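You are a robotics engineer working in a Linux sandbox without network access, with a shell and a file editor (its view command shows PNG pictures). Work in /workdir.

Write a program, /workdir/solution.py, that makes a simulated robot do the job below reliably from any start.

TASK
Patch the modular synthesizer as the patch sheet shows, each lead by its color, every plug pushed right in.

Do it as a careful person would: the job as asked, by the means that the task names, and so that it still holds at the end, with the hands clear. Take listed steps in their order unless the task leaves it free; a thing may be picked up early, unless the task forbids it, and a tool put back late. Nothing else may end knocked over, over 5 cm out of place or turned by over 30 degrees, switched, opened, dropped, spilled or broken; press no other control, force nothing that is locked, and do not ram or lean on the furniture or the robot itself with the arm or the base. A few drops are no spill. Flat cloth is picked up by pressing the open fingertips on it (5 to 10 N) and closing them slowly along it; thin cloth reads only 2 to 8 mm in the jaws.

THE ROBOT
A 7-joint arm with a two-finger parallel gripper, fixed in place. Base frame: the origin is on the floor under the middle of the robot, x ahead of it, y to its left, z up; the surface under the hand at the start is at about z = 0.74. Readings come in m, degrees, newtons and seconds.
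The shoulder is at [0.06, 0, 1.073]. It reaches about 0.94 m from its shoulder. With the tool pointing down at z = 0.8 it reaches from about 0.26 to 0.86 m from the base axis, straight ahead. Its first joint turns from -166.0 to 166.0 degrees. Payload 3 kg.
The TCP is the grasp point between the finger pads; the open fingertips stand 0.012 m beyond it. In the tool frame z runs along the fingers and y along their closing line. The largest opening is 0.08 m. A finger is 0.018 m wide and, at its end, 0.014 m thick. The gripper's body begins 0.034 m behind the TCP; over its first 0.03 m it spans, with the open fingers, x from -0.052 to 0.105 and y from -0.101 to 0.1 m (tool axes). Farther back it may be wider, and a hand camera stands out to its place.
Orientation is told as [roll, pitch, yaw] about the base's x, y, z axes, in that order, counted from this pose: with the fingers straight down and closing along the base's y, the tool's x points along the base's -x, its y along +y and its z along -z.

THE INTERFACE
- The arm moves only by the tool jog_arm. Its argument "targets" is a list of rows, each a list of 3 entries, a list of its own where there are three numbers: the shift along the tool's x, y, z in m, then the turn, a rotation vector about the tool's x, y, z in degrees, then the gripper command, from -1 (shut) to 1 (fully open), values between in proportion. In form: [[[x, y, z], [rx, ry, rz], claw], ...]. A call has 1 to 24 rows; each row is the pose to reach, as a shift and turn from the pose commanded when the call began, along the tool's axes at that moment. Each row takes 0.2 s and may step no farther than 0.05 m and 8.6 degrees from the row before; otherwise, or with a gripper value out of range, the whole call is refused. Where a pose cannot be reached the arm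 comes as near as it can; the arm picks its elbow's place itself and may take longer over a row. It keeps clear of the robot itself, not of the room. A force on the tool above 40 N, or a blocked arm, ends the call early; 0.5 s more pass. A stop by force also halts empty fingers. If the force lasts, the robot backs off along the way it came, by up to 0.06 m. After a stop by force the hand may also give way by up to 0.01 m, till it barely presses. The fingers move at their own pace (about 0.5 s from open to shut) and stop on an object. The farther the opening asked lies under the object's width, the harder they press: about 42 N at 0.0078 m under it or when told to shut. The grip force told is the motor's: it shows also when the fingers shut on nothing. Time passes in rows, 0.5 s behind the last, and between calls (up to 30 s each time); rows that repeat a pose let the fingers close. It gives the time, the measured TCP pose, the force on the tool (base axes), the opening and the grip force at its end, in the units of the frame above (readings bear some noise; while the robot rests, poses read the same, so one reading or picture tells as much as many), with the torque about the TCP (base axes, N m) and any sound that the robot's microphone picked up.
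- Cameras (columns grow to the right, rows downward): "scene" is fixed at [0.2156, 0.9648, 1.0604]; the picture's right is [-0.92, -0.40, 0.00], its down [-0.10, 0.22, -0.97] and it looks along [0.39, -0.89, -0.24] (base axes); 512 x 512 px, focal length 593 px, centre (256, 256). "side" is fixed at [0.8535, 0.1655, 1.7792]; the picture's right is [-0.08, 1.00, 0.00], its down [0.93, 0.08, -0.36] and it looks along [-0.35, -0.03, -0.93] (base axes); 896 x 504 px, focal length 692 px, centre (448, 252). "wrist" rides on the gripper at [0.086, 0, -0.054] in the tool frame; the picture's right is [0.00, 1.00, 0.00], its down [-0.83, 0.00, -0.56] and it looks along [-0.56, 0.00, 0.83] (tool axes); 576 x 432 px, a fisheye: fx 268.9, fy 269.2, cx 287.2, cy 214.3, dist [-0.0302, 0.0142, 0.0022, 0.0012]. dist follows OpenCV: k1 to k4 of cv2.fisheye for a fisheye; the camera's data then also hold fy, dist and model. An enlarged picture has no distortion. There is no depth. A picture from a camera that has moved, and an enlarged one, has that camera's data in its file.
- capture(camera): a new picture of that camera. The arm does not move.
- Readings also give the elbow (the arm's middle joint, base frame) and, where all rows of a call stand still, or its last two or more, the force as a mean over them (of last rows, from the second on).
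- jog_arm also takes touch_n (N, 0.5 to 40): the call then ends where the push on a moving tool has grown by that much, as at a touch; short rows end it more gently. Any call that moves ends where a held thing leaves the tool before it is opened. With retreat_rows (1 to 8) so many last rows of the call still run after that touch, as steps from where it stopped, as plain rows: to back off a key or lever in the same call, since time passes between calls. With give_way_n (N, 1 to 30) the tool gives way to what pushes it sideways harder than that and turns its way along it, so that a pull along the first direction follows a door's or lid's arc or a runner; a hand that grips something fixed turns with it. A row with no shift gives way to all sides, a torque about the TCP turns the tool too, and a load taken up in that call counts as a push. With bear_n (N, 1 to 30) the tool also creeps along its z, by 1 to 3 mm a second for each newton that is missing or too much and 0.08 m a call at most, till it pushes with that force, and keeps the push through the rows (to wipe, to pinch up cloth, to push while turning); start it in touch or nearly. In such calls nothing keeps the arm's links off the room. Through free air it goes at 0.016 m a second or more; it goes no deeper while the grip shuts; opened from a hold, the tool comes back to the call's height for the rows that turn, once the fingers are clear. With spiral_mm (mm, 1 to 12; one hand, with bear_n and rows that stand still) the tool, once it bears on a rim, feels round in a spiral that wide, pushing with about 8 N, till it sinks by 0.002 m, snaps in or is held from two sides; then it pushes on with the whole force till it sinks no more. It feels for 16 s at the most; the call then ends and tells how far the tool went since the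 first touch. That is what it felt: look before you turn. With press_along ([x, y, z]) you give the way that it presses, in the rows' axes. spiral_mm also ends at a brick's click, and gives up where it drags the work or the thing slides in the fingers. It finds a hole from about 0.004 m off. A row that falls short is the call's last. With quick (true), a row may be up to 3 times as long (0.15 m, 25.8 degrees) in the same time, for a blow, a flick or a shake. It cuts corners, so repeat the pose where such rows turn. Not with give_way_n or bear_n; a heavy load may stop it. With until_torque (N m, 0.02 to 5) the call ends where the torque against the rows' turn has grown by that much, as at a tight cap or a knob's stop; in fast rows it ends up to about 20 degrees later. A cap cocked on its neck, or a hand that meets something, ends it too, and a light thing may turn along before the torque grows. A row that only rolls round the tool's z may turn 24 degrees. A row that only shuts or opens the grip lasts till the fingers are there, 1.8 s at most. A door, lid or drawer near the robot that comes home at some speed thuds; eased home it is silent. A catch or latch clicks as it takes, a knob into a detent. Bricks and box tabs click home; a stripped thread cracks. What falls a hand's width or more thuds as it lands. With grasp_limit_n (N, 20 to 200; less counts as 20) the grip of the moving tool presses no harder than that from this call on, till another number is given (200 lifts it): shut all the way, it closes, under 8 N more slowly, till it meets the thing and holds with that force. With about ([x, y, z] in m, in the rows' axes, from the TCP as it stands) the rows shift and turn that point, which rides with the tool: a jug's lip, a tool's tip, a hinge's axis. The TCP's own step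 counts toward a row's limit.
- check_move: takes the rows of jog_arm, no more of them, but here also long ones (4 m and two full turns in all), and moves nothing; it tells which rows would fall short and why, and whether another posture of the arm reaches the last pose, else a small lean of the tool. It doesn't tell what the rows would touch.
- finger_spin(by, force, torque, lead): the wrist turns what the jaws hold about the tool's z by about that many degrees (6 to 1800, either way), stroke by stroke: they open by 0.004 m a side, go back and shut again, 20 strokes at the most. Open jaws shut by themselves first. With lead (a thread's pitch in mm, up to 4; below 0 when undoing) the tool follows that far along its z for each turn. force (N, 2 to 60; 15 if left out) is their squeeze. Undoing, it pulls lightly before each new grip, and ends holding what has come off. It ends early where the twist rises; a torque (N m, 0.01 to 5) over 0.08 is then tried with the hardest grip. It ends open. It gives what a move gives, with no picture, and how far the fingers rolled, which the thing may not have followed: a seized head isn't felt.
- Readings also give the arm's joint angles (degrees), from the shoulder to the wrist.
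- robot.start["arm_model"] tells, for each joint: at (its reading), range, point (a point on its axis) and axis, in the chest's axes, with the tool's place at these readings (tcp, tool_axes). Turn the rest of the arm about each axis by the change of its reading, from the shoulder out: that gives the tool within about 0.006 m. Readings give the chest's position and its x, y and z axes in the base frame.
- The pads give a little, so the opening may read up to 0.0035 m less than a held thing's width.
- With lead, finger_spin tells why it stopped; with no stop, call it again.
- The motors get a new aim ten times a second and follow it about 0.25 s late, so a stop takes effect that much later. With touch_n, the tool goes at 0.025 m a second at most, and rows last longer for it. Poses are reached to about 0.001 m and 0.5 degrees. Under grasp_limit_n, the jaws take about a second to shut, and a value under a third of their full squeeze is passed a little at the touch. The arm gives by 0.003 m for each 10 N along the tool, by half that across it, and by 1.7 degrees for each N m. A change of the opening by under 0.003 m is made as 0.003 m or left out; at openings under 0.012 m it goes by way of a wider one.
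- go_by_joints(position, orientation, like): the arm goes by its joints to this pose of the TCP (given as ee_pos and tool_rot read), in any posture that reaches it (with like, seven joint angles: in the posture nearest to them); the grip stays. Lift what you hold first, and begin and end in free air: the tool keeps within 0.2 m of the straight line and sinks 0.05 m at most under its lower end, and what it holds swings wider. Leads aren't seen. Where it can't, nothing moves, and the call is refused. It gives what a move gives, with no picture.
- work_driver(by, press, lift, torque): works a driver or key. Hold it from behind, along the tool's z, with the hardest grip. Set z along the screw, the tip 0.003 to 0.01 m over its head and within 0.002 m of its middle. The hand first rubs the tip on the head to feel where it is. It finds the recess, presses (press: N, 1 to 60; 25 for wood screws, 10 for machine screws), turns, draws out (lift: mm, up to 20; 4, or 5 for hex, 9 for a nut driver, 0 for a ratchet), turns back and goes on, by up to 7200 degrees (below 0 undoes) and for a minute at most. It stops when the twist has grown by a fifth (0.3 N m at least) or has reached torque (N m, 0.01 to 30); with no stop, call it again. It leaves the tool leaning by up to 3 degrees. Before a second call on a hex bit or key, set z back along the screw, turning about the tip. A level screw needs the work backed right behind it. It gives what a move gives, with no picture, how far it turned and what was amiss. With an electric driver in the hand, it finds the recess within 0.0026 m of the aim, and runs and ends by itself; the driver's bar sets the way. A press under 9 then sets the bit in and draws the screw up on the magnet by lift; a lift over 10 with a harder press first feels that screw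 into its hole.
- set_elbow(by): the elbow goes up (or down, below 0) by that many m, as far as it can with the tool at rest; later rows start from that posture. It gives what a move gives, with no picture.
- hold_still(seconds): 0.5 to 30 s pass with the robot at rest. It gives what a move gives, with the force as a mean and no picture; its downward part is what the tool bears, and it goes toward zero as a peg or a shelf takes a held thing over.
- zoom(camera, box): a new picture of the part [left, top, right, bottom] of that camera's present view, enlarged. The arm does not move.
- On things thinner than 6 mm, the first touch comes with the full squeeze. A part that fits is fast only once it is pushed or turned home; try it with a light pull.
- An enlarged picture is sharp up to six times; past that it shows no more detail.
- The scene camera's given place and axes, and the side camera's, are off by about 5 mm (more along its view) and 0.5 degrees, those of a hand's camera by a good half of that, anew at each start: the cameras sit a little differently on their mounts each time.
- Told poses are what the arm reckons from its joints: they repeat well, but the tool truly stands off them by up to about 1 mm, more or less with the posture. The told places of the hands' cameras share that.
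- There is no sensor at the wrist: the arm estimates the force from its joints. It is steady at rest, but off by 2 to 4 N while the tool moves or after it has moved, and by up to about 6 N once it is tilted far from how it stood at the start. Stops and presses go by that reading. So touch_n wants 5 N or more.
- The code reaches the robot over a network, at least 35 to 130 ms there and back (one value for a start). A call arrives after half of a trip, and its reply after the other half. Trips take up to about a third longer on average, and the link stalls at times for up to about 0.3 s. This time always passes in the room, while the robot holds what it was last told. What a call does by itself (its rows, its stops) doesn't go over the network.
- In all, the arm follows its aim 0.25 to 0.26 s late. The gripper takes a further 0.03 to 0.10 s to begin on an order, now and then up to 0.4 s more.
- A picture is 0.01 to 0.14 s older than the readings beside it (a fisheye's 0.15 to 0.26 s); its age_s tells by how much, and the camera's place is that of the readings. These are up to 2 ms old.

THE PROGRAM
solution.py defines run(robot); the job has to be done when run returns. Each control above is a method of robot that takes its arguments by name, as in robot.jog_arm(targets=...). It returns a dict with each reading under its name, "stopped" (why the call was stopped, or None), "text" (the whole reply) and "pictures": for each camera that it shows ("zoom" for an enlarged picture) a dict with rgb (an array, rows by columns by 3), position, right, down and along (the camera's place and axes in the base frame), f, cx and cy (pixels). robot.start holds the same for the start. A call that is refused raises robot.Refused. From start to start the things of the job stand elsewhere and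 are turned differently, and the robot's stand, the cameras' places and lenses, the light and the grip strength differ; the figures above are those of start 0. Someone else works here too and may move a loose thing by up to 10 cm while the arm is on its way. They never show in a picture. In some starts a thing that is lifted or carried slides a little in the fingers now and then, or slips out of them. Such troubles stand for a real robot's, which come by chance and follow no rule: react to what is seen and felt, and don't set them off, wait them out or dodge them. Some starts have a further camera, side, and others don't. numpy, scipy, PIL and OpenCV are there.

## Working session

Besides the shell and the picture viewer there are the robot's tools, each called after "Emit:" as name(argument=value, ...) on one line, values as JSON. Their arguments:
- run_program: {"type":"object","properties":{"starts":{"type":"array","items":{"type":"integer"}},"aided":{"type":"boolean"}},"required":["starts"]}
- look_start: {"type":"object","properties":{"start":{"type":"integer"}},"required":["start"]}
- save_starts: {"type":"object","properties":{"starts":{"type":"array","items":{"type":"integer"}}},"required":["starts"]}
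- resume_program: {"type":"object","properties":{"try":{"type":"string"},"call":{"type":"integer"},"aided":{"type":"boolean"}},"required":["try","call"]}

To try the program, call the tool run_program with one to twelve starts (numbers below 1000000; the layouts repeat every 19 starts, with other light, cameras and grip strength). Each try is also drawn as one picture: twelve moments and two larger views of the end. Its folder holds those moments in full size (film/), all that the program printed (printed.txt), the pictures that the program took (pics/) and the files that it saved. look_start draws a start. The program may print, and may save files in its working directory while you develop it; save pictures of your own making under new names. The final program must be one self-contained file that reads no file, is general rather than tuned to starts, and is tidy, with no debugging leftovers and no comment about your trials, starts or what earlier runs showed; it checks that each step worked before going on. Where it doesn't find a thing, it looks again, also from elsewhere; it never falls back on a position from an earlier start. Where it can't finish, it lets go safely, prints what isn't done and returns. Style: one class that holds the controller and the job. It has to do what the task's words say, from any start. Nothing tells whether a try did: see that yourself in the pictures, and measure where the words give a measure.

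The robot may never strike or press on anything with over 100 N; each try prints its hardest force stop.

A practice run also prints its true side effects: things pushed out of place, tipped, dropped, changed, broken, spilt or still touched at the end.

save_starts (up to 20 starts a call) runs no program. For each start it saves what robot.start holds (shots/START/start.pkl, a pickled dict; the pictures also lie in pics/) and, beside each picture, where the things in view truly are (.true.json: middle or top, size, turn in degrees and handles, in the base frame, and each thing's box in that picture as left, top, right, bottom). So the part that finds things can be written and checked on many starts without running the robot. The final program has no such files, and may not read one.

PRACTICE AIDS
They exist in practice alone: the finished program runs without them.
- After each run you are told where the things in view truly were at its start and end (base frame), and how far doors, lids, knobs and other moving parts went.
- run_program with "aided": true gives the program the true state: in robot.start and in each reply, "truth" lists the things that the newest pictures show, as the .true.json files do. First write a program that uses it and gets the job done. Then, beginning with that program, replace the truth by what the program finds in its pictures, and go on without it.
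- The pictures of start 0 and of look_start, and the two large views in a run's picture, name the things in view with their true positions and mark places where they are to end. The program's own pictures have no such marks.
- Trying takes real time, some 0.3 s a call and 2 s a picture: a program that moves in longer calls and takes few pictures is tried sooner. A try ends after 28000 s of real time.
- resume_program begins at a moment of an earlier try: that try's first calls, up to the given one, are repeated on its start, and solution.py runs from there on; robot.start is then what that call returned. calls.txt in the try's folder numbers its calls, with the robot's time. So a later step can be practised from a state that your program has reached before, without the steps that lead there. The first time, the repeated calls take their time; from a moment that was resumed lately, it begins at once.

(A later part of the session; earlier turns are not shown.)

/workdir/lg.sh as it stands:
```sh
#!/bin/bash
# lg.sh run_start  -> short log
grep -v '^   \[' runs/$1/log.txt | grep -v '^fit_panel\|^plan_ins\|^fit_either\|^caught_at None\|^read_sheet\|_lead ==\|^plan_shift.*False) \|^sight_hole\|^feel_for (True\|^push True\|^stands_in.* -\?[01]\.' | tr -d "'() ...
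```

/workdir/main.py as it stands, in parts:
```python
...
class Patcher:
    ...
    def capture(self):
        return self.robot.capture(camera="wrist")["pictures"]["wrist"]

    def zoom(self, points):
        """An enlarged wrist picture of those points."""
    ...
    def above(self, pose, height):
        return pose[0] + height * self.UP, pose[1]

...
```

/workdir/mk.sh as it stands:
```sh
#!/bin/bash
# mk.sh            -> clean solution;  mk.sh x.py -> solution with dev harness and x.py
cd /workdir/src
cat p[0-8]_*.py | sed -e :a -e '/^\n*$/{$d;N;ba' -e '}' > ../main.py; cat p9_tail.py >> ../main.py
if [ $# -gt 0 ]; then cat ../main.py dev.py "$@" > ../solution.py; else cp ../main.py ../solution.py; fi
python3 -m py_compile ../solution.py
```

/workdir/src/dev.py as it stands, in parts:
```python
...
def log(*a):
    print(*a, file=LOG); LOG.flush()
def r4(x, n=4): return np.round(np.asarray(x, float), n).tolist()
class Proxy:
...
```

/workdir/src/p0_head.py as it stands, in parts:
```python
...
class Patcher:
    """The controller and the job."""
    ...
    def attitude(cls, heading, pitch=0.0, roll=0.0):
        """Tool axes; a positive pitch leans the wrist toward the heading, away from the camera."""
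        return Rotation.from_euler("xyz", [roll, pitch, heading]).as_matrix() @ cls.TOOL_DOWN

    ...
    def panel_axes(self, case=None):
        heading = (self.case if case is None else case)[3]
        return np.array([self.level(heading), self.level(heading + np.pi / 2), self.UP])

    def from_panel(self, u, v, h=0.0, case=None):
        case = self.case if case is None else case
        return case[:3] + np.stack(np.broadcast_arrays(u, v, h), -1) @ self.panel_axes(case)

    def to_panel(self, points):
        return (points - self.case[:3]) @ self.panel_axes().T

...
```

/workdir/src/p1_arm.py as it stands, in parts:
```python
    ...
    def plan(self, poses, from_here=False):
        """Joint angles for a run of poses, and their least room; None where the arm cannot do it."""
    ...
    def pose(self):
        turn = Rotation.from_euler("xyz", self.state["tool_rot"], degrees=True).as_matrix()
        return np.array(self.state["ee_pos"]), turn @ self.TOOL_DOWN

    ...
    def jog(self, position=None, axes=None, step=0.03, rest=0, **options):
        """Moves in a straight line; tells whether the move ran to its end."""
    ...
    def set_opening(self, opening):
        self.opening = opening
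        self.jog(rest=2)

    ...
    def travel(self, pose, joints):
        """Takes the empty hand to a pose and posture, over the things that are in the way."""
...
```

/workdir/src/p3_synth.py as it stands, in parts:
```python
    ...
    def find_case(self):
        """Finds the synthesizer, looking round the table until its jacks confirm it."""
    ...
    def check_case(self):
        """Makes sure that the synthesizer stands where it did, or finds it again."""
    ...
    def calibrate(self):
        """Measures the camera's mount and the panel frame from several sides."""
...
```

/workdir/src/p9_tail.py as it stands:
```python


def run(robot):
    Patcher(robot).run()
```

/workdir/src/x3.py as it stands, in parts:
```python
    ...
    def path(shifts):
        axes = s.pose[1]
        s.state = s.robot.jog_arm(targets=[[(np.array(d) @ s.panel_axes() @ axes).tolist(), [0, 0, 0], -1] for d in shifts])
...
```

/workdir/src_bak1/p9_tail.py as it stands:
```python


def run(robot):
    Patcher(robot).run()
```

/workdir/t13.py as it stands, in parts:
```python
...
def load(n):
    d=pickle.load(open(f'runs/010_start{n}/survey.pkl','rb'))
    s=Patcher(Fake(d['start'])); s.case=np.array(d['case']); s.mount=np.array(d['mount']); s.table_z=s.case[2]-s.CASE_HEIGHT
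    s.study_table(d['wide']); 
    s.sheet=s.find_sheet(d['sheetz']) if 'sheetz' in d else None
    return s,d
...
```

```bash
cd /workdir; ./lg.sh 023_start14 150 | uniq -c | cut -c5- | head -60; echo; ./lg.sh 023_start12 150 | uniq -c | cut -c5- | head -50
```

```text
  1 find_case [0.275 0.4223 0.787 0.7821] 
  1 find_plugs blue [[-114 182 -40] hd-23 tl0 cr0.00 [-128 147 -40] hd-23 tl0 cr0.00] 
  1 plan_shift [-128 147 -40] hd-23 tl0 -> [-152 305 -41] hd0 tl0 False True 
  1 take blue [0 0 -23] [-128 147 -41] hd-22 tl0 
  1 find_plugs blue [[-150 308 -40] hd-18 tl0 cr0.00 [-75 315 -40] hd10 tl0 cr0.00] 
  1 take blue [0 44 -18] [-149 308 -41] hd-18 tl0 
  1 sight_tip [0.5 -0.0 -1.0] T 5 
  1 find_plugs blue [[-111 -57 -40] hd-59 tl1 cr0.00] 
  1 plan_shift [-111 -57 -40] hd-59 tl1 -> [-197 -132 -41] hd0 tl0 False True 
  1 take blue [8 -1 -59] [-110 -57 -41] hd-59 tl0 
  1 find_plugs blue [[-176 -128 -40] hd-37 tl0 cr0.00] 
  1 plan_shift [-176 -128 -40] hd-37 tl0 -> [-197 -191 -41] hd0 tl0 False True 
  1 take blue [0 0 -37] [-176 -128 -41] hd-37 tl0 
  1 find_plugs blue [[-163 -172 -40] hd-21 tl1 cr0.00] 
  1 plan_shift [-163 -172 -40] hd-21 tl1 -> [-125 -323 -41] hd0 tl0 False True 
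  1 take blue [0 1 159] [-163 -173 -41] hd-21 tl0 
  1 find_plugs blue [[-111 -282 -39] hd11 tl1 cr0.05] 
  1 plan_shift [-111 -282 -39] hd11 tl1 -> [-197 -132 -41] hd0 tl0 False True 
  1 take blue [0 19 11] [-112 -282 -41] hd11 tl0 
  1 find_plugs TROUBLE no loose plug was found
  1 finish_lead TROUBLE no loose plug was found
  1 find_plugs TROUBLE no loose plug was found
  1 finish_lead TROUBLE no loose plug was found
  1 cable_piece [-169 -106 -41] hd40 tl0 
  1 caught_at [-0.076 -0.056 -0.041] 0.214 
  1 stir  
  1 find_plugs TROUBLE no loose plug was found
  1 finish_lead TROUBLE no loose plug was found
  1 find_plugs TROUBLE no loose plug was found
  1 finish_lead TROUBLE no loose plug was found
  1 cable_piece [-167 -105 -41] hd40 tl0 
  1 caught_at [-0.076 -0.056 -0.041] 0.214 
  1 stir  
  1 find_plugs TROUBLE no loose plug was found
  1 begin_lead TROUBLE no loose plug was found
  1 find_plugs TROUBLE no loose plug was found
  1 begin_lead TROUBLE no loose plug was found
  1 cable_piece None 
  1 stir  
  1 find_plugs TROUBLE no loose plug was found
  1 begin_lead TROUBLE no loose plug was found
  1 find_plugs TROUBLE no loose plug was found
  1 begin_lead TROUBLE no loose plug was found
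  1 cable_piece None 
  1 stir  
  1 find_plugs yellow [[46 -257 -40] hd-17 tl0 cr0.00 [35 -293 -40] hd-17 tl1 cr0.00] 
  1 take yellow [0 44 -17] [35 -294 -41] hd-17 tl0 
  1 sight_tip [0.3 -0.3 -1.6] T 1 
  1 find_plugs yellow [[-145 118 -32] hd12 tl24 cr0.00] 
  1 take yellow [0 14 12] [-145 118 -32] hd12 tl24 
  1 sight_tip [0.4 0.4 -2.1] T 2 
  1 find_plugs TROUBLE no loose plug was found
  1 finish_lead TROUBLE no loose plug was found
  1 find_plugs TROUBLE no loose plug was found
  1 finish_lead TROUBLE no loose plug was found
  1 cable_piece [-169 -100 -41] hd41 tl0 
  1 caught_at [-0.076 -0.054 -0.041] 0.21 
  1 stir  
  1 find_plugs TROUBLE no loose plug was found
  1 finish_lead TROUBLE no loose plug was found

  1 find_case [0.4172 0.4227 0.787 0.6611] 
  1 find_plugs blue [[-165 113 -41] hd23 tl0 cr0.00 [-180 148 -41] hd23 tl0 cr0.00] 
  1 caught_at [-0.076 0.167 -0.041] 0.152 
  1 move_case [1.0 -1.0] 
  1 find_case [0.4413 0.3979 0.787 0.6924] 
  1 find_plugs blue [[-164 152 -40] hd21 tl1 cr0.00 [-178 188 -41] hd21 tl0 cr0.00] 
  1 take blue [0 44 21] [-178 188 -41] hd21 tl0 
  1 sight_tip [-1.2 -0.8 0.4] T 18 
  1 put_aside  
  1 begin_lead TROUBLE the plug did not find its jack
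  1 find_case [0.4244 0.368 0.787 0.8736] 
  1 find_plugs TROUBLE no loose plug was found
  1 begin_lead TROUBLE no loose plug was found
  1 cable_piece None 
  1 stir  
  1 find_plugs TROUBLE no loose plug was found
  1 begin_lead TROUBLE no loose plug was found
  1 find_plugs TROUBLE no loose plug was found
  1 begin_lead TROUBLE no loose plug was found
  1 cable_piece None 
  1 stir  
  1 find_plugs yellow [[-17 -236 -40] hd-22 tl1 cr0.00 [-32 -271 -40] hd-22 tl1 cr0.00] 
  1 plan_shift [-32 -271 -40] hd-22 tl1 -> [-148 -307 -41] hd0 tl0 False True 
  1 take yellow [8 -1 -22] [-31 -271 -41] hd-22 tl0 
  1 find_plugs yellow [[-143 -308 -40] hd-23 tl1 cr0.00 [-34 -231 -39] hd-58 tl-0 cr0.00] 
  1 take yellow [0 44 -23] [-143 -308 -41] hd-23 tl0 
  1 sight_tip [0.4 -0.4 -1.0] T 1 
  1 find_plugs TROUBLE no loose plug was found
  1 finish_lead TROUBLE no loose plug was found
  1 find_plugs yellow [[-187 167 -27] hd-139 tl60 cr0.36] 
  1 plan_shift [-187 167 -27] hd-139 tl60 -> [-88 331 -41] hd0 tl0 False True 
  1 take TROUBLE the plug was no longer where it had been
  1 finish_lead TROUBLE the plug was no longer where it had been
  1 cable_piece [-109 182 -41] hd9 tl0 
  1 plan_shift [-109 182 -41] hd9 tl0 -> [-62 329 -41] hd0 tl0 False True 
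  1 take TROUBLE the fingers did not get it
  1 stir TROUBLE the fingers did not get it
  1 find_plugs TROUBLE no loose plug was found
  1 finish_lead TROUBLE no loose plug was found
  1 find_plugs TROUBLE no loose plug was found
  1 finish_lead TROUBLE no loose plug was found
  1 cable_piece [-110 182 -41] hd8 tl0 
  1 plan_shift [-110 182 -41] hd8 tl0 -> [-62 329 -41] hd0 tl0 False True 
  1 take TROUBLE the fingers did not get it
  1 stir TROUBLE the fingers did not get it
  1 find_plugs red [[-4 -327 -41] hd-15 tl1 cr0.21 [-13 -365 -40] hd-16 tl2 cr0.21] 
  1 plan_shift [-13 -365 -40] hd-16 tl2 -> [-126 -436 -41] hd0 tl0 False True 
  1 take red [0 -2 -16] [-13 -364 -41] hd-16 tl0 
  1 find_plugs red [[-123 -436 -40] hd-4 tl1 cr0.00 [-7 -325 -40] hd-36 tl1 cr0.02] 
  1 take red [0 37 -4] [-123 -436 -41] hd-4 tl0 
```

```bash
cd /workdir; ./lg.sh 023_start17 150 | uniq -c | cut -c5- | head -64; echo; ./lg.sh 023_start8 150 | uniq -c | cut -c5- | head -50
```

```text
  1 find_case [0.4157 0.5616 0.787 0.8829] 
  1 find_plugs blue [[-155 191 -41] hd-4 tl1 cr0.00 [-158 153 -40] hd-4 tl0 cr0.00] 
  1 caught_at [-0.076 0.166 -0.041] 0.199 
  1 move_case [1.0 1.0] 
  1 find_case [0.3932 0.5775 0.787 0.8377] 
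  1 find_plugs blue [[-158 161 -41] hd8 tl0 cr0.00 [-162 119 -41] hd-1 tl0 cr0.00] 
  1 caught_at [-0.076 0.146 -0.041] 0.191 
  1 move_case [1.0 1.0] 
  1 find_case [0.3792 0.5871 0.787 0.8037] 
  1 find_plugs blue [[-163 139 -41] hd9 tl0 cr0.00 [-163 97 -41] hd2 tl1 cr0.00] 
  1 caught_at [-0.076 0.123 -0.041] 0.185 
  1 plan_shift [-163 139 -41] hd9 tl0 -> [-199 146 -41] hd0 tl0 [-0.2 -0.02 0.07] True 
  1 take blue [0 0 9] [-163 139 -41] hd9 tl0 
  1 find_case [0.3637 0.5421 0.787 1.0671] 
  1 find_plugs blue [[-112 143 -40] hd-16 tl-6 cr0.20 [-165 65 -40] hd14 tl0 cr0.00] 
  1 caught_at [-0.076 0.139 -0.041] 0.186 
  1 move_case [1.0 1.0] 
  1 find_case [0.3438 0.5509 0.787 1.027] 
  1 find_plugs blue [[-118 118 -40] hd-14 tl-3 cr0.11 [-165 36 -40] hd14 tl1 cr0.00] 
  1 caught_at [-0.076 0.112 -0.041] 0.188 
  1 plan_shift [-118 118 -40] hd-14 tl-3 -> [-62 331 -41] hd-0 tl0 [-0.18 0.09 0.06] True 
  1 take blue [0 17 166] [-118 112 -41] hd-6 tl0 
  1 find_case [0.3395 0.5302 0.787 1.1365] 
  1 find_plugs blue [[-12 338 -41] hd-18 tl0 cr0.15] 
  1 plan_shift [-12 338 -41] hd-18 tl0 -> [-67 313 -41] hd0 tl0 False True 
  1 take blue [0 0 -18] [-11 337 -41] hd-18 tl0 
  1 find_plugs blue [[-68 308 -40] hd2 tl1 cr0.30] 
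  1 begin_lead TROUBLE no way was found to take a plug
  1 find_plugs blue [[-68 308 -41] hd2 tl0 cr0.28] 
  1 begin_lead TROUBLE no way was found to take a plug
  1 cable_piece [-36 329 -41] hd0 tl0 
  1 plan_shift [-36 329 -41] hd0 tl0 -> [5 373 -41] hd0 tl0 False True 
  1 take None [0 0 0] [-36 329 -41] hd0 tl0  
  1 stir  
  1 find_plugs blue [[-29 335 -41] hd8 tl0 cr0.00] 
  1 begin_lead TROUBLE no way was found to take a plug
  1 find_plugs blue [[-29 335 -41] hd8 tl0 cr0.00] 
  1 begin_lead TROUBLE no way was found to take a plug
  1 cable_piece [-41 365 -41] hd-11 tl0 
  1 plan_shift [-41 365 -41] hd-11 tl0 -> [-26 425 -41] hd0 tl0 False True 
  1 take None [0 0 -11] [-41 365 -41] hd-11 tl0  
  1 stir  
  1 find_plugs yellow [[-56 -337 -41] hd8 tl0 cr0.23 [-61 -300 -41] hd4 tl1 cr0.00] 
  1 plan_shift [-61 -300 -41] hd4 tl1 -> [-146 -385 -41] hd0 tl0 False True 
  1 take yellow [0 21 -176] [-61 -300 -41] hd4 tl0 
  1 find_plugs yellow [[-100 -321 -41] hd-70 tl3 cr0.18 [-146 -385 -39] hd-2 tl5 cr0.00] 
  1 take yellow [0 33 -2] [-146 -384 -39] hd-2 tl6 
  1 sight_tip [-0.2 -0.2 0.5] T 6 
  1 push False 
  1 stands_in yellow OSCILLATOR PITCH 4.97 
  1 push False 
  1 press_home  
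  1 stands_in yellow OSCILLATOR PITCH 4.86 
  1 push False 
  1 press_home  
  1 stands_in yellow OSCILLATOR PITCH 4.93 
  1 push False 
  1 press_home  
  1 stands_in yellow OSCILLATOR PITCH 5.46 
  1 push False 
  1 press_home  
  1 stands_in yellow OSCILLATOR PITCH 4.85 
  1 press_home  
  1 find_plugs TROUBLE no loose plug was found

  1 find_case [0.3742 0.4754 0.787 0.8438] 
  1 find_plugs yellow [[-159 -201 -41] hd11 tl1 cr0.00 [-167 -164 -41] hd11 tl0 cr0.00] 
  1 caught_at [-0.076 -0.165 -0.041] 0.181 
  1 move_case [-1.0 -1.0] 
  1 find_case [0.4 0.4485 0.787 0.8888] 
  1 find_plugs yellow [[-159 -156 -40] hd8 tl0 cr0.00 [-165 -119 -41] hd9 tl0 cr0.00] 
  1 caught_at [-0.076 -0.125 -0.041] 0.184 
  1 plan_shift [-159 -156 -40] hd8 tl0 -> [-247 -352 -41] hd0 tl0 [-0.12 -0.16 0.07] True 
  1 take yellow [0 0 8] [-159 -156 -41] hd9 tl0 
  1 find_plugs yellow [[-235 -360 -39] hd24 tl8 cr0.00 [-155 -105 -41] hd-57 tl1 cr0.00] 
  1 take yellow [0 30 24] [-236 -360 -39] hd24 tl9 
  1 sight_tip [0.8 -0.2 -1.0] T 1 
  1 find_plugs yellow [[-115 94 -35] hd53 tl21 cr0.00] 
  1 plan_shift [-115 94 -35] hd53 tl21 -> [-200 96 -41] hd0 tl0 False True 
  1 take yellow [0 -1 53] [-115 94 -35] hd53 tl22 
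  1 find_plugs yellow [[-196 98 -35] hd36 tl18 cr0.00] 
  1 take yellow [0 20 36] [-196 98 -35] hd36 tl19 
  1 sight_tip [0.8 0.1 -0.2] T 1 
  1 find_plugs blue [[-148 288 -41] hd25 tl1 cr0.00 [-164 323 -41] hd24 tl1 cr0.00] 
  1 take blue [0 44 24] [-164 323 -41] hd24 tl0 
  1 sight_tip [1.2 -0.1 -0.4] T 1 
  1 find_plugs blue [[-126 -185 -31] hd24 tl28 cr0.00] 
  1 take blue [0 10 24] [-126 -185 -31] hd24 tl28 
  1 sight_tip [-0.2 -0.2 -1.5] T 1 
  1 find_plugs red [[-226 -270 -41] hd-14 tl0 cr0.00 [-234 -307 -41] hd-13 tl0 cr0.00] 
  1 take red [0 44 -14] [-226 -270 -41] hd-14 tl0 
  1 sight_tip [1.5 0.2 -0.4] T 1 
  1 find_plugs red [[-132 62 -31] hd-20 tl29 cr0.00] 
  1 take red [0 15 -20] [-132 62 -31] hd-20 tl30 
  1 sight_tip [0.7 0.1 -0.8] T 1 
  1 find_plugs green [[-102 430 -41] hd20 tl0 cr0.00 [-115 466 -41] hd20 tl1 cr0.00] 
  1 plan_shift [-102 430 -41] hd20 tl0 -> [-104 370 -41] hd0 tl0 False True 
  1 take green [0 0 20] [-102 430 -41] hd20 tl0 
  1 find_plugs green [[-106 371 -41] hd5 tl1 cr0.00 [-116 460 -40] hd-10 tl0 cr0.00] 
  1 take green [0 44 5] [-106 370 -41] hd5 tl0 
  1 sight_tip [1.0 0.1 -0.7] T 1 
  1 find_plugs green [[-146 10 -34] hd25 tl22 cr0.00] 
  1 take green [0 16 25] [-147 10 -34] hd25 tl22 
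  1 sight_tip [0.3 0.3 -0.4] T 1 
  1 push False 
  1 find_plugs purple [[-92 -382 -41] hd-28 tl0 cr0.00 [-110 -415 -41] hd-28 tl0 cr0.00] 
  1 take purple [0 45 -28] [-92 -382 -41] hd-28 tl0 
  1 sight_tip [-0.3 -0.4 -0.6] T 1 
  1 find_plugs purple [[-133 -7 -31] hd-23 tl28 cr0.00] 
  1 take purple [0 9 -23] [-133 -7 -31] hd-23 tl29 
  1 sight_tip [-1.0 0.3 -1.0] T 0 
  1 END 1094.3 cpu 38.019811492
```

```bash
cd /workdir; for s in 11 12 8 17; do echo == $s; grep -m1 -B9 '^move_case' runs/023_start$s/log.txt | sed 's/ q\[.*\]//' | cut -c1-170; done; cat src/x3.py; python3 -c "
import json
d=json.load(open('shots/11/pics/000_side.true.json')) if __import__('os').path.exists('shots/11/pics/000_side.true.json') else None
print(str(d)[:1500])"; ls shots/11 shots/11/pics
```

```text
== 11
   [61] jog t58.3 p[0.1871, 0.5813, 0.9127] r[0.0, 2.7, -2.9] F[0.0, 1.0, 0.8] op0.0231 
   [62] go_ t60.0 p[0.2863, 0.6502, 0.8507] r[0.1, 0.0, 37.2] F[1.8, 1.2, -1.0] op0.0231 
   [63] jog t64.2 p[0.2871, 0.6498, 0.7711] r[0.1, -0.1, 37.1] F[0.8, 0.9, 0.9] op0.0231 
   [64] jog t67.3 p[0.295, 0.6558, 0.7716] r[0.1, -0.1, 37.0] F[-2.5, -1.5, 2.2] op0.0233 stopped in row 13: the force on the tool changed by as much 
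   [65] jog t68.7 p[0.2945, 0.6562, 0.7716] r[0.1, -0.2, 37.0] F[-2.7, 1.7, 2.1] op0.014 
   [66] jog t71.3 p[0.279, 0.6846, 0.7882] r[0.0, -0.8, 36.3] F[9.0, -16.3, 18.0] op0.014 
   [67] jog t74.0 p[0.2794, 0.6847, 0.7897] r[0.1, -0.7, 36.2] F[1.1, 1.4, 0.5] op0.023 
   [68] jog t74.8 p[0.2636, 0.6813, 0.7783] r[-0.2, 0.0, 37.2] F[-0.1, 0.7, 3.2] op0.023 
   [69] jog t76.1 p[0.2635, 0.6806, 0.8775] r[-0.2, 0.1, 37.3] F[2.1, 1.2, 0.0] op0.023 
move_case [1.0, 1.0] 
== 12
   [61] jog t61.4 p[0.1402, 0.4228, 0.9127] r[0.1, 2.6, -1.9] F[0.0, 0.1, 0.0] op0.0227 
   [62] go_ t63.2 p[0.2256, 0.5234, 0.8513] r[0.1, 0.2, 38.0] F[0.0, -0.3, 1.1] op0.0227 
   [63] jog t67.6 p[0.2251, 0.5223, 0.7707] r[-0.2, -0.2, 38.0] F[0.0, -0.6, 0.9] op0.0227 
   [64] jog t71.0 p[0.233, 0.5292, 0.7704] r[-0.2, -0.2, 37.9] F[-1.1, -1.3, -0.3] op0.0227 stopped in row 14: the force on the tool changed by as much 
   [65] jog t72.4 p[0.2329, 0.5292, 0.7703] r[-0.1, -0.3, 37.9] F[-0.9, -0.3, -0.7] op0.0139 
   [66] jog t74.9 p[0.2542, 0.4998, 0.7793] r[-0.1, -0.4, 38.4] F[-8.3, 3.1, -9.4] op0.014 
   [67] jog t76.8 p[0.254, 0.4994, 0.7793] r[-0.2, -0.3, 38.6] F[-0.3, 0.8, 0.3] op0.023 
   [68] jog t77.6 p[0.2503, 0.4914, 0.7776] r[-0.2, -0.3, 38.0] F[0.8, 0.9, 0.6] op0.023 
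   [69] jog t78.9 p[0.2497, 0.4919, 0.8778] r[-0.2, -0.3, 38.1] F[-1.1, 0.6, -0.5] op0.023 
move_case [1.0, -1.0] 
== 8
   [62] go_ t67.6 p[0.421, 0.2543, 0.9293] r[-1.5, -0.7, 27.4] F[-1.5, -0.1, -0.2] op0.023 
   [63] go_ t69.4 p[0.4648, 0.2809, 0.8505] r[0.1, -0.2, 48.3] F[-0.2, 0.4, -0.4] op0.023 
   [64] jog t73.6 p[0.4639, 0.2801, 0.7714] r[0.0, -0.2, 48.3] F[-0.1, -0.3, 0.7] op0.023 
   [65] jog t77.1 p[0.4713, 0.2882, 0.7714] r[-0.1, 0.3, 48.5] F[-1.3, -0.8, -0.2] op0.023 stopped in row 14: the force on the tool changed by as much 
   [66] jog t78.5 p[0.4714, 0.288, 0.7714] r[-0.1, 0.3, 48.5] F[-0.4, -1.0, -0.2] op0.0139 
   [67] jog t81.1 p[0.5018, 0.2615, 0.7813] r[-0.2, 0.2, 48.8] F[-4.9, -1.7, 4.3] op0.0139 
   [68] jog t83.8 p[0.5018, 0.2614, 0.781] r[-0.1, 0.1, 48.8] F[0.1, 1.4, -1.5] op0.023 
   [69] jog t84.6 p[0.4943, 0.2543, 0.7777] r[-0.1, 0.1, 48.8] F[0.8, 2.4, -0.9] op0.023 
   [70] jog t86.1 p[0.4949, 0.2541, 0.8789] r[-0.1, 0.1, 48.8] F[-0.2, -0.7, 0.4] op0.023 
move_case [-1.0, -1.0] 
== 17
   [61] jog t66.0 p[0.1503, 0.5243, 0.9121] r[0.1, 2.9, 10.8] F[-0.3, 0.3, 0.7] op0.0232 
   [62] go_ t67.7 p[0.204, 0.6182, 0.8509] r[-0.2, 0.2, 50.9] F[-1.8, -0.9, 2.0] op0.0232 
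   [63] jog t71.9 p[0.2041, 0.618, 0.7715] r[0.2, -0.1, 50.8] F[-0.6, 0.4, 2.3] op0.0232 
   [64] jog t75.1 p[0.2102, 0.626, 0.7708] r[0.2, -0.2, 50.8] F[-1.3, -2.1, 0.9] op0.0232 stopped in row 13: the force on the tool changed by as much 
   [65] jog t76.6 p[0.21, 0.6261, 0.7709] r[0.1, -0.2, 50.8] F[-2.2, -1.1, 1.0] op0.0139 
   [66] jog t78.6 p[0.1792, 0.6534, 0.7946] r[0.3, -0.4, 50.8] F[-1.0, 0.3, 0.7] op0.0 stopped in row 8: the held thing left the tool; the commande
   [67] jog t80.0 p[0.1794, 0.6537, 0.7944] r[0.3, -0.3, 51.0] F[-1.0, -0.7, 0.7] op0.0229 
   [68] jog t80.9 p[0.1728, 0.6451, 0.7952] r[0.3, -0.4, 51.0] F[0.3, 1.5, 1.7] op0.0229 
   [69] jog t82.3 p[0.1732, 0.6449, 0.8941] r[0.2, -0.3, 51.0] F[-0.8, -0.5, 1.0] op0.0229 
move_case [1.0, 1.0] 

def synth(s):
    s.robot.capture(camera='scene')
    t = [t for t in s.robot.truth if 'synth' in t['name']]
    return t and (np.round(s.to_panel(np.array(t[0]['centre'])) * 1000).astype(int).tolist(), round(t[0]['yaw'] + 90 - np.degrees(s.case[3])), t[0]['tilt'])
def run(robot):
    s = Patcher(Proxy(robot))
    s.find_case(); s.calibrate()
    T = [t for t in robot.start['truth'] + s.robot.truth if 'lead' in t['name']]
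    t = min(T, key=lambda t: s.case_distance(np.array(t['centre'])) + 0.3 * max(0, s.to_panel(np.array(t['centre']))[0]))
    side = np.sign(s.to_panel(np.array(t['centre']))[1])
    def note(w): log('UP', w, r4(s.to_panel(s.pose[0]) * 1000, 1), r4(np.array(s.state['wrist_force']) @ s.panel_axes().T, 1), s.state['opening'], synth(s), (s.state['stopped'] or '')[:40])
    def path(shifts):
        axes = s.pose[1]
        s.state = s.robot.jog_arm(targets=[[(np.array(d) @ s.panel_axes() @ axes).tolist(), [0, 0, 0], -1] for d in shifts])
    for kind, way, dv in (('top', 1, 0.012), ('top', -1, 0.012), ('front', 1, 0.008), ('front', -1, 0.008), ('top', 1, 0.005)):
        if kind == 'top':
            g = (s.from_panel(-0.02, side * 0.1975, 0.012), s.attitude(s.case[3]))
            course, room = s.plan([s.above(g, 0.05), g])
            s.set_opening(0.024); s.travel(s.above(g, 0.05), course[0])
            s.jog(*s.above(g, 0.01), rest=2); s.jog(*s.above(g, -0.006), step=0.001, rest=2, touch_n=6)
        else:
            g = (s.from_panel(-0.09, side * 0.1975, -0.012), s.attitude(s.case[3]))
            course, room = s.plan([s.above(g, 0.07), g])
            s.set_opening(0.024); s.travel(s.above(g, 0.07), course[0])
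            s.jog(*g, step=0.01, rest=2); s.jog(g[0] + 0.02 * s.panel_axes()[0], step=0.001, rest=2, touch_n=5)
        s.set_opening(0.0); note(kind + ' shut')
        n = int(round(0.042 / dv))
        path([(0, 0, 0.007), (0, 0, 0.014)] + [(0, way * side * 0.042 * k / n, 0.015) for k in range(1, n + 1)] + [(0, way * side * 0.042, 0.015), (0, way * side * 0.042, 0.006), (0, way * side * 0.04, 0.002)])
        note(f'moved {way}')
        s.set_opening(0.024); s.jog(s.pose[0] + 0.1 * s.UP); s.check_case()
{'time_s': 0.0, 'things': [{'name': 'yellow patch lead', 'centre': [0.674, 0.4, 0.743], 'corners': [[0.715, 0.458, 0.742], [0.688, 0.466, 0.742], [0.62, 0.334, 0.746], [0.654, 0.317, 0.746]], 'top_z': 0.746, 'box': [430, 119, 497, 161]}, {'name': 'yellow patch plug', 'centre': [0.61, 0.313, 0.746], 'size': [0.012, 0.012, 0.051], 'yaw': -27.0, 'tilt': 90, 'foot_top_z': [0.74, 0.752], 'box': [489, 159, 510, 171]}, {'name': 'yellow patch plug', 'centre': [0.644, 0.296, 0.746], 'size': [0.012, 0.012, 0.051], 'yaw': -27.0, 'tilt': 90, 'foot_top_z': [0.74, 0.752], 'box': [497, 145, 518, 157]}, {'name': 'green patch lead', 'centre': [0.282, 0.741, 0.743], 'corners': [[0.343, 0.77, 0.742], [0.197, 0.745, 0.746], [0.204, 0.707, 0.746], [0.349, 0.736, 0.742]], 'top_z': 0.746, 'box': [271, 272, 299, 349]}, {'name': 'green patch plug', 'centre': [0.174, 0.741, 0.746], 'size': [0.012, 0.012, 0.051], 'yaw': -80.0, 'tilt': 90, 'foot_top_z': [0.74, 0.752], 'box': [276, 349, 283, 376]}, {'name': 'green patch plug', 'centre': [0.181, 0.703, 0.746], 'size': [0.012, 0.012, 0.051], 'yaw': -80.0, 'tilt': 90, 'foot_top_z': [0.74, 0.752], 'box': [295, 346, 303, 373]}, {'name': 'red patch lead', 'centre': [0.664, 0.225, 0.743], 'corners': [[0.729, 0.255, 0.742], [0.579, 0.222, 0.746], [0.589,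 0.185, 0.746], [0.735, 0.229, 0.742]], 'top_z': 0.746, 'box': [523, 114, 559, 179]}, {'name': 'red patch plug', 'centre': [0.556, 0.215, 0.746], 'size': [0.012, 0.012, 0.051], 'yaw': -75.0, 'tilt': 90, 'foot_top
shots/11:
pics
start.pkl

shots/11/pics:
000_scene.json
000_scene.png
000_scene.true.json
000_side.json
000_side.png
000_side.true.json
000_wrist.json
000_wrist.png
000_wrist.true.json
```

```bash
cd /workdir; python3 -c "
import json
d=json.load(open('shots/11/pics/000_side.true.json'))
for t in d['things']:
    if 'patch ' not in t['name'] or 'sheet' in t['name']: print(str(t)[:600])
"; grep -h '^UP' runs/02[01]_start*/log.txt | cut -c1-170 | head -40; cat runs/023_start11/calls.txt | head -5
```

```text
UP touch [-19.5, 198.0, 11.5] [-0.5, 0.8, 2.5] 0.0238 0.0 ([0, 0, -17], 0, 0) ST
UP shut [-19.5, 197.5, 11.6] [-0.4, -1.1, 2.0] 0.0138 40.8 ([0, 0, -17], 0, 0) None
UP up [-20.0, 197.3, 12.5] [-0.2, -0.9, -13.8] 0.0138 40.9 ([0, -1, -16], 0, 0) None
UP up [-19.3, 194.9, 31.3] [0.1, -5.2, -17.1] 0.0138 41.4 ([1, -2, -8], 0, 3) None
UP side [-19.4, 211.4, 33.3] [-0.5, 0.0, 0.0] 0.0 31.8 ([0, 6, -17], 0, 0) ST
UP side [-19.5, 224.1, 33.1] [0.6, -0.4, 0.5] 0.0 31.4 ([0, 6, -17], 0, 0) None
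UP side [-19.3, 236.7, 33.5] [0.3, -0.6, 1.1] 0.0 31.9 ([0, 6, -17], 0, 0) None
UP down [-19.4, 237.3, 17.6] [1.7, 0.6, 1.0] 0.0 31.8 ([0, 6, -17], 0, 0) None
UP off [-19.7, 237.0, 117.5] [-0.3, -0.0, 0.0] 0.024 0.1 ([0, 6, -17], 0, 0) None
UP touch [-19.3, -197.5, 12.7] [-2.3, 1.1, 4.5] 0.024 0.1 ([0, 0, -16], 1, 0) ST
UP shut [-19.3, -197.4, 12.8] [-1.1, 1.1, 0.6] 0.0138 42.2 ([0, 0, -16], 0, 0) None
UP up [-19.6, -197.2, 14.2] [-1.9, 2.1, -14.2] 0.0138 41.5 ([0, 1, -15], 0, 0) None
UP up [-18.8, -195.0, 32.5] [0.6, 5.8, -17.6] 0.0138 41.9 ([0, 2, -7], 1, 3) None
UP side [-18.8, -208.8, 33.9] [-2.0, 1.2, 0.6] 0.0 31.9 ([1, -6, -15], 1, 0) ST
UP side [-18.7, -221.9, 34.3] [-1.3, 1.2, 0.9] 0.0 32.3 ([1, -6, -15], 1, 0) None
UP side [-18.2, -235.1, 34.2] [-0.1, 1.4, 1.3] 0.0 31.7 ([1, -6, -15], 1, 0) None
UP down [-18.5, -235.4, 18.4] [0.4, 1.0, 0.9] 0.0 32.7 ([1, -6, -15], 1, 0) None
UP off [-18.9, -235.1, 118.2] [0.2, 0.2, -1.3] 0.024 0.0 [] None
UP top shut [-19.8, 197.1, 12.2] [-2.0, 1.0, 3.2] 0.0138 ([1, -1, -17], 0, 0) 
UP moved 1 [-19.4, 228.0, 27.5] [-0.5, -1.3, -0.1] 0.0 ([0, 4, -17], 0, 0) stopped in row 6: the held thing left th
UP top shut [-19.3, 197.7, 12.5] [0.9, 1.0, 0.1] 0.0138 ([1, 0, -16], 0, 0) 
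UP moved -1 [-18.8, 159.2, 27.7] [1.0, -0.3, 0.1] 0.0 ([0, -11, -15], 0, 0) stopped in row 6: the held thing left th
UP front shut [-79.0, 197.5, -12.0] [-0.7, 0.2, 0.5] 0.014 ([1, -1, -17], -1, 0) 
UP moved 1 [-77.1, 235.2, -5.2] [-4.5, -10.6, 8.8] 0.0139 ([-5, 34, -18], -3, 0) 
UP front shut [-78.4, 198.0, -12.3] [-1.5, 2.5, 0.1] 0.014 ([1, 0, -16], 0, 0) 
UP moved -1 [-80.1, 159.3, -9.7] [-9.9, 0.4, 6.6] 0.014 ([5, -36, -14], 2, 1) 
UP top shut [-19.5, 197.6, 12.8] [-1.4, 0.5, 2.6] 0.0138 ([0, -1, -17], 0, 1) 
UP moved 1 [-19.9, 219.7, 27.5] [0.0, -0.6, 0.2] 0.0 ([1, 5, -16], -1, 0) stopped in row 7: the held thing left th
1 0.1 s capture
2 3.4 s go_by_joints
3 4.5 s hold_still
4 4.6 s capture
5 7.1 s go_by_joints
```

```bash
cd /workdir; cat > src/x6.py <<'EOF'

def synth(s):
    s.robot.capture(camera='scene')
    t = [t for t in s.robot.truth if 'synth' in t['name']]
    if not t: return None
    t = t[0]
    return (np.round(s.to_panel(np.array(t['centre'])) * 1000).astype(int).tolist(), round(t['yaw'] + 90 - np.degrees(s.case[3])), t.get('tilt'), t.get('foot_top_z'))
def run(robot):
    s = Patcher(Proxy(robot))
    s.find_case(); s.calibrate()
    log('UP', [t for t in s.robot.truth if 'synth' in t['name']])
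    side = 1
    def note(w): log('UP', w, r4(s.to_panel(s.pose[0]) * 1000, 1), r4(np.array(s.state['wrist_force']) @ s.panel_axes().T, 0), r4(np.array(s.state['torque']) @ s.panel_axes().T, 1), s.state['opening'], s.state['grip_force'], synth(s), (s.state['stopped'] or '')[:40])
    def path(shifts, roll=0.0):
        axes = s.pose[1]
        s.state = s.robot.jog_arm(targets=[[(np.array(d) @ s.panel_axes() @ axes).tolist(), (s.panel_axes()[0] @ axes * roll * (k + 1) / len(shifts)).tolist(), -1] for k, d in enumerate(shifts)])
    for kind in ('back', 'in'):
        g = (s.from_panel(-0.09, side * 0.1975, -0.016), s.attitude(s.case[3]))
        course, room = s.plan([s.above(g, 0.08), g])
        s.set_opening(0.024); s.travel(s.above(g, 0.08), course[0])
        s.jog(*g, step=0.01, rest=2); s.jog(g[0] + 0.02 * s.panel_axes()[0], step=0.001, rest=2, touch_n=5)
        s.set_opening(0.0); note(kind + ' shut')
        for k in range(3):
            path([(0, 0, 0.003), (0, 0, 0.006)], 1.0 if kind == 'back' else 0.0); note('up')
        s.robot.zoom(camera='wrist', box=[188, 180, 388, 380])
        d = np.array([0.01, 0, 0]) if kind == 'back' else np.array([0, -0.012, 0])
        for k in range(3):
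            path([d / 2, d]); note(kind)
        for k in range(3):
            path([-d / 2, -d]); note('return')
        for k in range(2):
            path([(0, 0, -0.003), (0, 0, -0.006)], -1.5 if kind == 'back' else 0.0); note('down')
        s.set_opening(0.024); s.jog(s.pose[0] - 0.01 * s.panel_axes()[0]); s.jog(s.pose[0] + 0.1 * s.UP); s.check_case()
EOF
./mk.sh x6.py
```

```text
(no output)
```

Emit:
run_program(starts=[11,17], aided=true)

```text
start 11: the program ran to its end; ended at 82 s after 96 calls; force stops 0; side effects: none; picture: runs/024_start11/film.png
truly, at the start (base frame, m): yellow patch lead middle [0.674, 0.4, 0.743]; yellow patch plug middle [0.61, 0.313, 0.746], turned -27.0 degrees; yellow patch plug middle [0.644, 0.296, 0.746], turned -27.0 degrees; green patch lead middle [0.282, 0.741, 0.743]; green patch plug middle [0.174, 0.741, 0.746], turned -80.0 degrees; green patch plug middle [0.181, 0.703, 0.746], turned -80.0 degrees; red patch lead middle [0.664, 0.225, 0.743]; red patch plug middle [0.556, 0.215, 0.746], turned -75.0 degrees; red patch plug middle [0.566, 0.179, 0.746], turned -75.0 degrees; blue patch lead middle [0.325, 0.633, 0.743]; blue patch plug middle [0.229, 0.582, 0.746], turned -52.0 degrees; blue patch plug middle [0.253, 0.552, 0.746], turned -52.0 degrees; purple patch lead middle [0.71, 0.133, 0.743]; purple patch plug middle [0.602, 0.128, 0.746], turned -77.0 degrees; purple patch plug middle [0.61, 0.091, 0.746], turned -77.0 degrees
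truly, at the end (base frame, m): yellow patch lead middle [0.689, 0.391, 0.743]; yellow patch plug middle [0.611, 0.313, 0.746], turned -38.0 degrees; yellow patch plug middle [0.644, 0.296, 0.746], turned -33.0 degrees; green patch lead middle [0.282, 0.741, 0.743]; green patch plug middle [0.174, 0.741, 0.746], turned -80.0 degrees; green patch plug middle [0.181, 0.703, 0.746], turned -80.0 degrees; red patch lead middle [0.664, 0.225, 0.743]; red patch plug middle [0.556, 0.215, 0.746], turned -75.0 degrees; red patch plug middle [0.566, 0.179, 0.746], turned -75.0 degrees; blue patch lead middle [0.325, 0.633, 0.743]; blue patch plug middle [0.229, 0.583, 0.746], turned -52.0 degrees; blue patch plug middle [0.253, 0.552, 0.746], turned -52.0 degrees; purple patch lead middle [0.71, 0.133, 0.743]; purple patch plug middle [0.602, 0.128, 0.746], turned -77.0 degrees; purple patch plug middle [0.61, 0.091, 0.746], turned -77.0 degrees; modular synthesizer middle [0.483, 0.543, 0.77], turned -54.0 degrees

start 17: the program ran to its end; ended at 89 s after 96 calls; force stops 0; side effects: none; picture: runs/024_start17/film.png
truly, at the start (base frame, m): yellow patch lead middle [0.631, 0.44, 0.743]; yellow patch plug middle [0.583, 0.343, 0.746], turned -16.0 degrees; yellow patch plug middle [0.62, 0.333, 0.746], turned -16.0 degrees; green patch lead middle [0.225, 0.797, 0.743]; green patch plug middle [0.117, 0.802, 0.746], turned -83.0 degrees; green patch plug middle [0.122, 0.764, 0.746], turned -83.0 degrees; red patch lead middle [0.609, 0.293, 0.743]; red patch plug middle [0.518, 0.231, 0.746], turned -28.0 degrees; red patch plug middle [0.551, 0.214, 0.746], turned -28.0 degrees; blue patch lead middle [0.251, 0.624, 0.743]; blue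 patch plug middle [0.165, 0.559, 0.746], turned -43.0 degrees; blue patch plug middle [0.192, 0.533, 0.746], turned -43.0 degrees; purple patch lead middle [0.787, 0.319, 0.743]; purple patch plug middle [0.699, 0.256, 0.746], turned -44.0 degrees; purple patch plug middle [0.727, 0.229, 0.746], turned -44.0 degrees; modular synthesizer middle [0.414, 0.563, 0.77], turned -39.0 degrees
truly, at the end (base frame, m): yellow patch lead middle [0.653, 0.432, 0.743]; yellow patch plug middle [0.587, 0.345, 0.746], turned -33.0 degrees; yellow patch plug middle [0.62, 0.333, 0.746], turned -16.0 degrees; green patch lead middle [0.225, 0.797, 0.743]; green patch plug middle [0.117, 0.802, 0.746], turned -83.0 degrees; green patch plug middle [0.122, 0.764, 0.746], turned -83.0 degrees; red patch lead middle [0.609, 0.293, 0.743]; red patch plug middle [0.518, 0.231, 0.746], turned -28.0 degrees; red patch plug middle [0.551, 0.214, 0.746], turned -28.0 degrees; blue patch lead middle [0.251, 0.624, 0.743]; blue patch plug middle [0.165, 0.559, 0.746], turned -43.0 degrees; blue patch plug middle [0.192, 0.533, 0.746], turned -43.0 degrees; purple patch lead middle [0.787, 0.319, 0.743]; purple patch plug middle [0.699, 0.256, 0.746], turned -44.0 degrees; purple patch plug middle [0.727, 0.229, 0.746], turned -44.0 degrees; modular synthesizer middle [0.423, 0.558, 0.77], turned -40.0 degrees
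```

```bash
cd /workdir; grep -h '^UP' runs/024_start1[17]/log.txt | cut -c1-330 | tr -d "',"
```

```text
UP [{name: modular synthesizer centre: [0.478 0.546 0.77] size: [0.41 0.148 0.06] yaw: -53.0 tilt: 0 foot_top_z: [0.74 0.801]}]
UP back shut [-80.0 198.0 -16.2] [0.0 2.0 1.0] [-0.2 -0.0 0.0] 0.014 25.9 ([0 -1 -17] 0 0 [0.74 0.801]) 
UP up [-81.2 197.7 -15.6] [1.0 3.0 -8.0] [-0.5 0.1 -0.0] 0.014 26.0 ([0 -1 -16] 0 0 [0.74 0.802]) 
UP up [-81.6 197.0 -11.4] [-1.0 4.0 -11.0] [-0.5 0.2 -0.0] 0.014 26.1 ([-1 -1 -14] 0 1 [0.74 0.806]) 
UP up [-79.8 196.3 -1.1] [2.0 -1.0 -15.0] [-0.3 0.4 -0.1] 0.014 26.5 ([1 -3 -9] 0 3 [0.739 0.818]) 
UP back [-70.9 199.3 1.5] [-2.0 2.0 -13.0] [-0.4 0.3 -0.3] 0.014 26.2 ([5 -1 -8] -1 3 [0.738 0.819]) 
UP back [-61.9 201.7 2.5] [-3.0 7.0 -11.0] [-0.6 0.3 -0.4] 0.014 25.9 ([9 0 -8] -3 3 [0.738 0.819]) 
UP back [-53.2 203.9 2.9] [-4.0 11.0 -11.0] [-0.6 0.1 -0.6] 0.0142 26.5 ([15 1 -8] -4 4 [0.738 0.82]) 
UP return [-61.2 201.3 2.7] [0.0 5.0 -12.0] [-0.1 0.5 0.0] 0.0142 25.5 ([10 -1 -8] -3 4 [0.738 0.819]) 
UP return [-69.7 198.7 2.5] [2.0 2.0 -11.0] [-0.3 0.4 0.1] 0.0142 26.0 ([6 -2 -8] -1 4 [0.738 0.819]) 
UP return [-79.5 197.4 1.6] [-0.0 1.0 -12.0] [-0.6 0.2 -0.0] 0.0143 26.5 ([1 -2 -13] 0 1 [0.739 0.808]) 
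UP down [-79.9 198.0 -3.5] [1.0 2.0 -12.0] [-0.4 0.2 0.2] 0.0143 25.8 ([1 -1 -16] 0 0 [0.74 0.802]) 
UP down [-79.4 198.7 -5.0] [-0.0 1.0 -1.0] [-0.2 0.2 0.1] 0.014 26.3 ([1 0 -17] 0 0 [0.74 0.8]) 
UP in shut [-78.5 198.2 -15.9] [0.0 1.0 -3.0] [-0.3 0.1 -0.1] 0.014 26.0 ([1 -1 -17] 0 0 [0.74 0.801]) 
UP up [-79.6 197.7 -15.4] [0.0 1.0 -13.0] [0.0 0.1 -0.1] 0.014 25.9 ([1 -1 -16] 0 0 [0.74 0.801]) 
UP up [-79.0 197.4 -9.5] [1.0 1.0 -15.0] [0.0 0.3 -0.1] 0.014 25.7 ([1 -2 -14] 0 2 [0.739 0.807]) 
UP up [-78.2 196.9 -0.5] [3.0 -5.0 -13.0] [-0.0 0.3 -0.1] 0.014 26.3 ([3 -2 -9] 0 7 [0.738 0.817]) 
UP in [-81.3 191.6 2.9] [-1.0 9.0 -10.0] [-0.1 0.4 0.1] 0.014 25.8 ([2 -6 -9] 1 8 [0.738 0.819]) 
UP in [-81.5 179.4 2.6] [-2.0 9.0 -12.0] [-0.1 0.2 0.2] 0.014 25.8 ([4 -16 -9] 2 8 [0.738 0.818]) 
UP in [-81.5 168.4 3.2] [-2.0 11.0 -11.0] [-0.2 0.3 0.2] 0.014 25.3 ([6 -28 -9] 2 8 [0.738 0.819]) 
UP return [-77.4 170.4 1.7] [2.0 -4.0 -12.0] [-0.1 -0.0 0.1] 0.014 25.7 ([8 -27 -9] 1 8 [0.738 0.817]) 
UP return [-77.5 181.7 1.2] [4.0 -8.0 -12.0] [-0.4 0.3 -0.2] 0.014 26.0 ([5 -17 -11] 0 6 [0.738 0.814]) 
UP return [-76.8 192.5 0.3] [7.0 -9.0 -15.0] [0.1 0.5 -0.0] 0.014 26.0 ([2 -7 -14] -1 3 [0.739 0.807]) 
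UP down [-77.0 193.2 -4.2] [3.0 -7.0 -12.0] [-0.0 0.1 -0.1] 0.014 25.6 ([2 -7 -16] -1 1 [0.74 0.802]) 
UP down [-76.2 194.0 -6.2] [1.0 -11.0 -6.0] [-0.1 0.1 -0.2] 0.014 26.0 ([2 -6 -17] -1 0 [0.74 0.801]) 
UP [{name: modular synthesizer centre: [0.414 0.563 0.77] size: [0.41 0.148 0.06] yaw: -39.0 tilt: 0 foot_top_z: [0.74 0.801]}]
UP back shut [-80.2 198.2 -16.2] [-2.0 2.0 1.0] [-0.0 -0.3 0.1] 0.0139 30.7 ([0 0 -17] 0 0 [0.74 0.801]) 
UP up [-81.2 198.0 -16.2] [-0.0 2.0 -8.0] [-0.2 -0.1 0.2] 0.0139 31.0 ([-1 0 -17] 0 0 [0.74 0.801]) 
UP up [-82.3 197.2 -12.7] [-1.0 3.0 -15.0] [-0.5 -0.2 -0.0] 0.0139 31.3 ([-1 0 -15] 0 1 [0.74 0.804]) 
UP up [-81.4 196.4 -0.5] [-1.0 2.0 -13.0] [-0.2 -0.2 -0.1] 0.0139 30.8 ([0 -1 -9] 0 2 [0.739 0.817]) 
UP back [-71.6 199.6 2.0] [-4.0 5.0 -13.0] [-0.5 -0.4 -0.4] 0.0139 30.9 ([5 1 -8] -1 3 [0.739 0.818]) 
UP back [-62.1 201.0 2.7] [-5.0 7.0 -13.0] [-0.5 -0.1 -0.3] 0.0139 30.8 ([10 0 -8] -3 3 [0.739 0.819]) 
UP back [-52.2 201.3 2.2] [-4.0 8.0 -13.0] [-0.9 -0.2 -0.5] 0.0139 30.6 ([16 -1 -8] -4 4 [0.739 0.819]) 
UP return [-60.3 198.9 1.9] [2.0 5.0 -13.0] [-0.6 0.2 0.3] 0.0139 31.6 ([12 -2 -8] -3 4 [0.739 0.818]) 
UP return [-69.7 196.1 1.8] [2.0 0.0 -14.0] [-0.7 -0.1 0.2] 0.0139 31.2 ([7 -3 -9] -1 4 [0.739 0.818]) 
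UP return [-79.2 193.5 1.2] [4.0 -5.0 -13.0] [-0.7 0.0 0.1] 0.0139 31.3 ([2 -4 -9] 0 5 [0.739 0.817]) 
UP down [-78.6 194.3 -4.2] [2.0 -5.0 -13.0] [-0.6 -0.1 0.2] 0.0139 31.0 ([3 -4 -12] 0 5 [0.739 0.812]) 
UP down [-79.2 195.1 -10.1] [2.0 -6.0 -12.0] [-0.1 -0.1 0.2] 0.0139 30.9 ([2 -3 -15] 0 2 [0.739 0.806]) 
UP in shut [-79.7 198.9 -15.5] [-0.0 2.0 1.0] [-0.1 -0.2 0.0] 0.0139 31.5 ([0 1 -17] 0 0 [0.74 0.801]) 
UP up [-79.9 198.8 -15.0] [2.0 4.0 -8.0] [-0.1 -0.2 0.0] 0.0139 30.7 ([0 1 -16] 0 0 [0.74 0.801]) 
UP up [-82.9 197.4 -12.7] [1.0 4.0 -15.0] [0.0 0.2 0.4] 0.0139 31.4 ([-2 0 -15] 1 1 [0.74 0.804]) 
UP up [-81.9 197.4 -7.0] [-1.0 2.0 -16.0] [-0.1 -0.0 0.1] 0.0139 30.8 ([1 1 -12] 0 3 [0.739 0.811]) 
UP in [-81.4 190.0 -2.8] [-3.0 8.0 -15.0] [0.1 0.1 0.3] 0.0139 31.1 ([1 -7 -11] 1 4 [0.739 0.813]) 
UP in [-80.6 177.9 -2.6] [-4.0 9.0 -16.0] [-0.2 -0.1 0.4] 0.0139 31.0 ([3 -19 -11] 1 4 [0.739 0.813]) 
UP in [-80.8 165.7 -2.2] [-3.0 10.0 -15.0] [-0.1 0.2 0.3] 0.0139 31.2 ([4 -30 -11] 2 4 [0.739 0.814]) 
UP return [-77.5 168.7 -3.9] [2.0 -7.0 -15.0] [-0.3 -0.1 0.1] 0.0139 30.6 ([7 -28 -12] 1 5 [0.739 0.812]) 
UP return [-77.1 180.2 -2.7] [3.0 -9.0 -13.0] [-0.1 -0.1 -0.1] 0.0139 31.7 ([5 -18 -12] 1 5 [0.739 0.812]) 
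UP return [-76.9 192.9 -2.4] [2.0 -7.0 -13.0] [-0.0 -0.1 0.1] 0.0139 30.9 ([2 -6 -13] 0 4 [0.739 0.808]) 
UP down [-77.5 193.3 -8.1] [1.0 -6.0 -10.0] [-0.3 -0.1 0.0] 0.0139 30.7 ([1 -6 -16] -1 1 [0.74 0.802]) 
UP down [-76.8 193.8 -9.8] [-1.0 -6.0 -2.0] [-0.2 -0.1 0.1] 0.0139 31.3 ([1 -6 -17] -1 0 [0.74 0.801]) 
```

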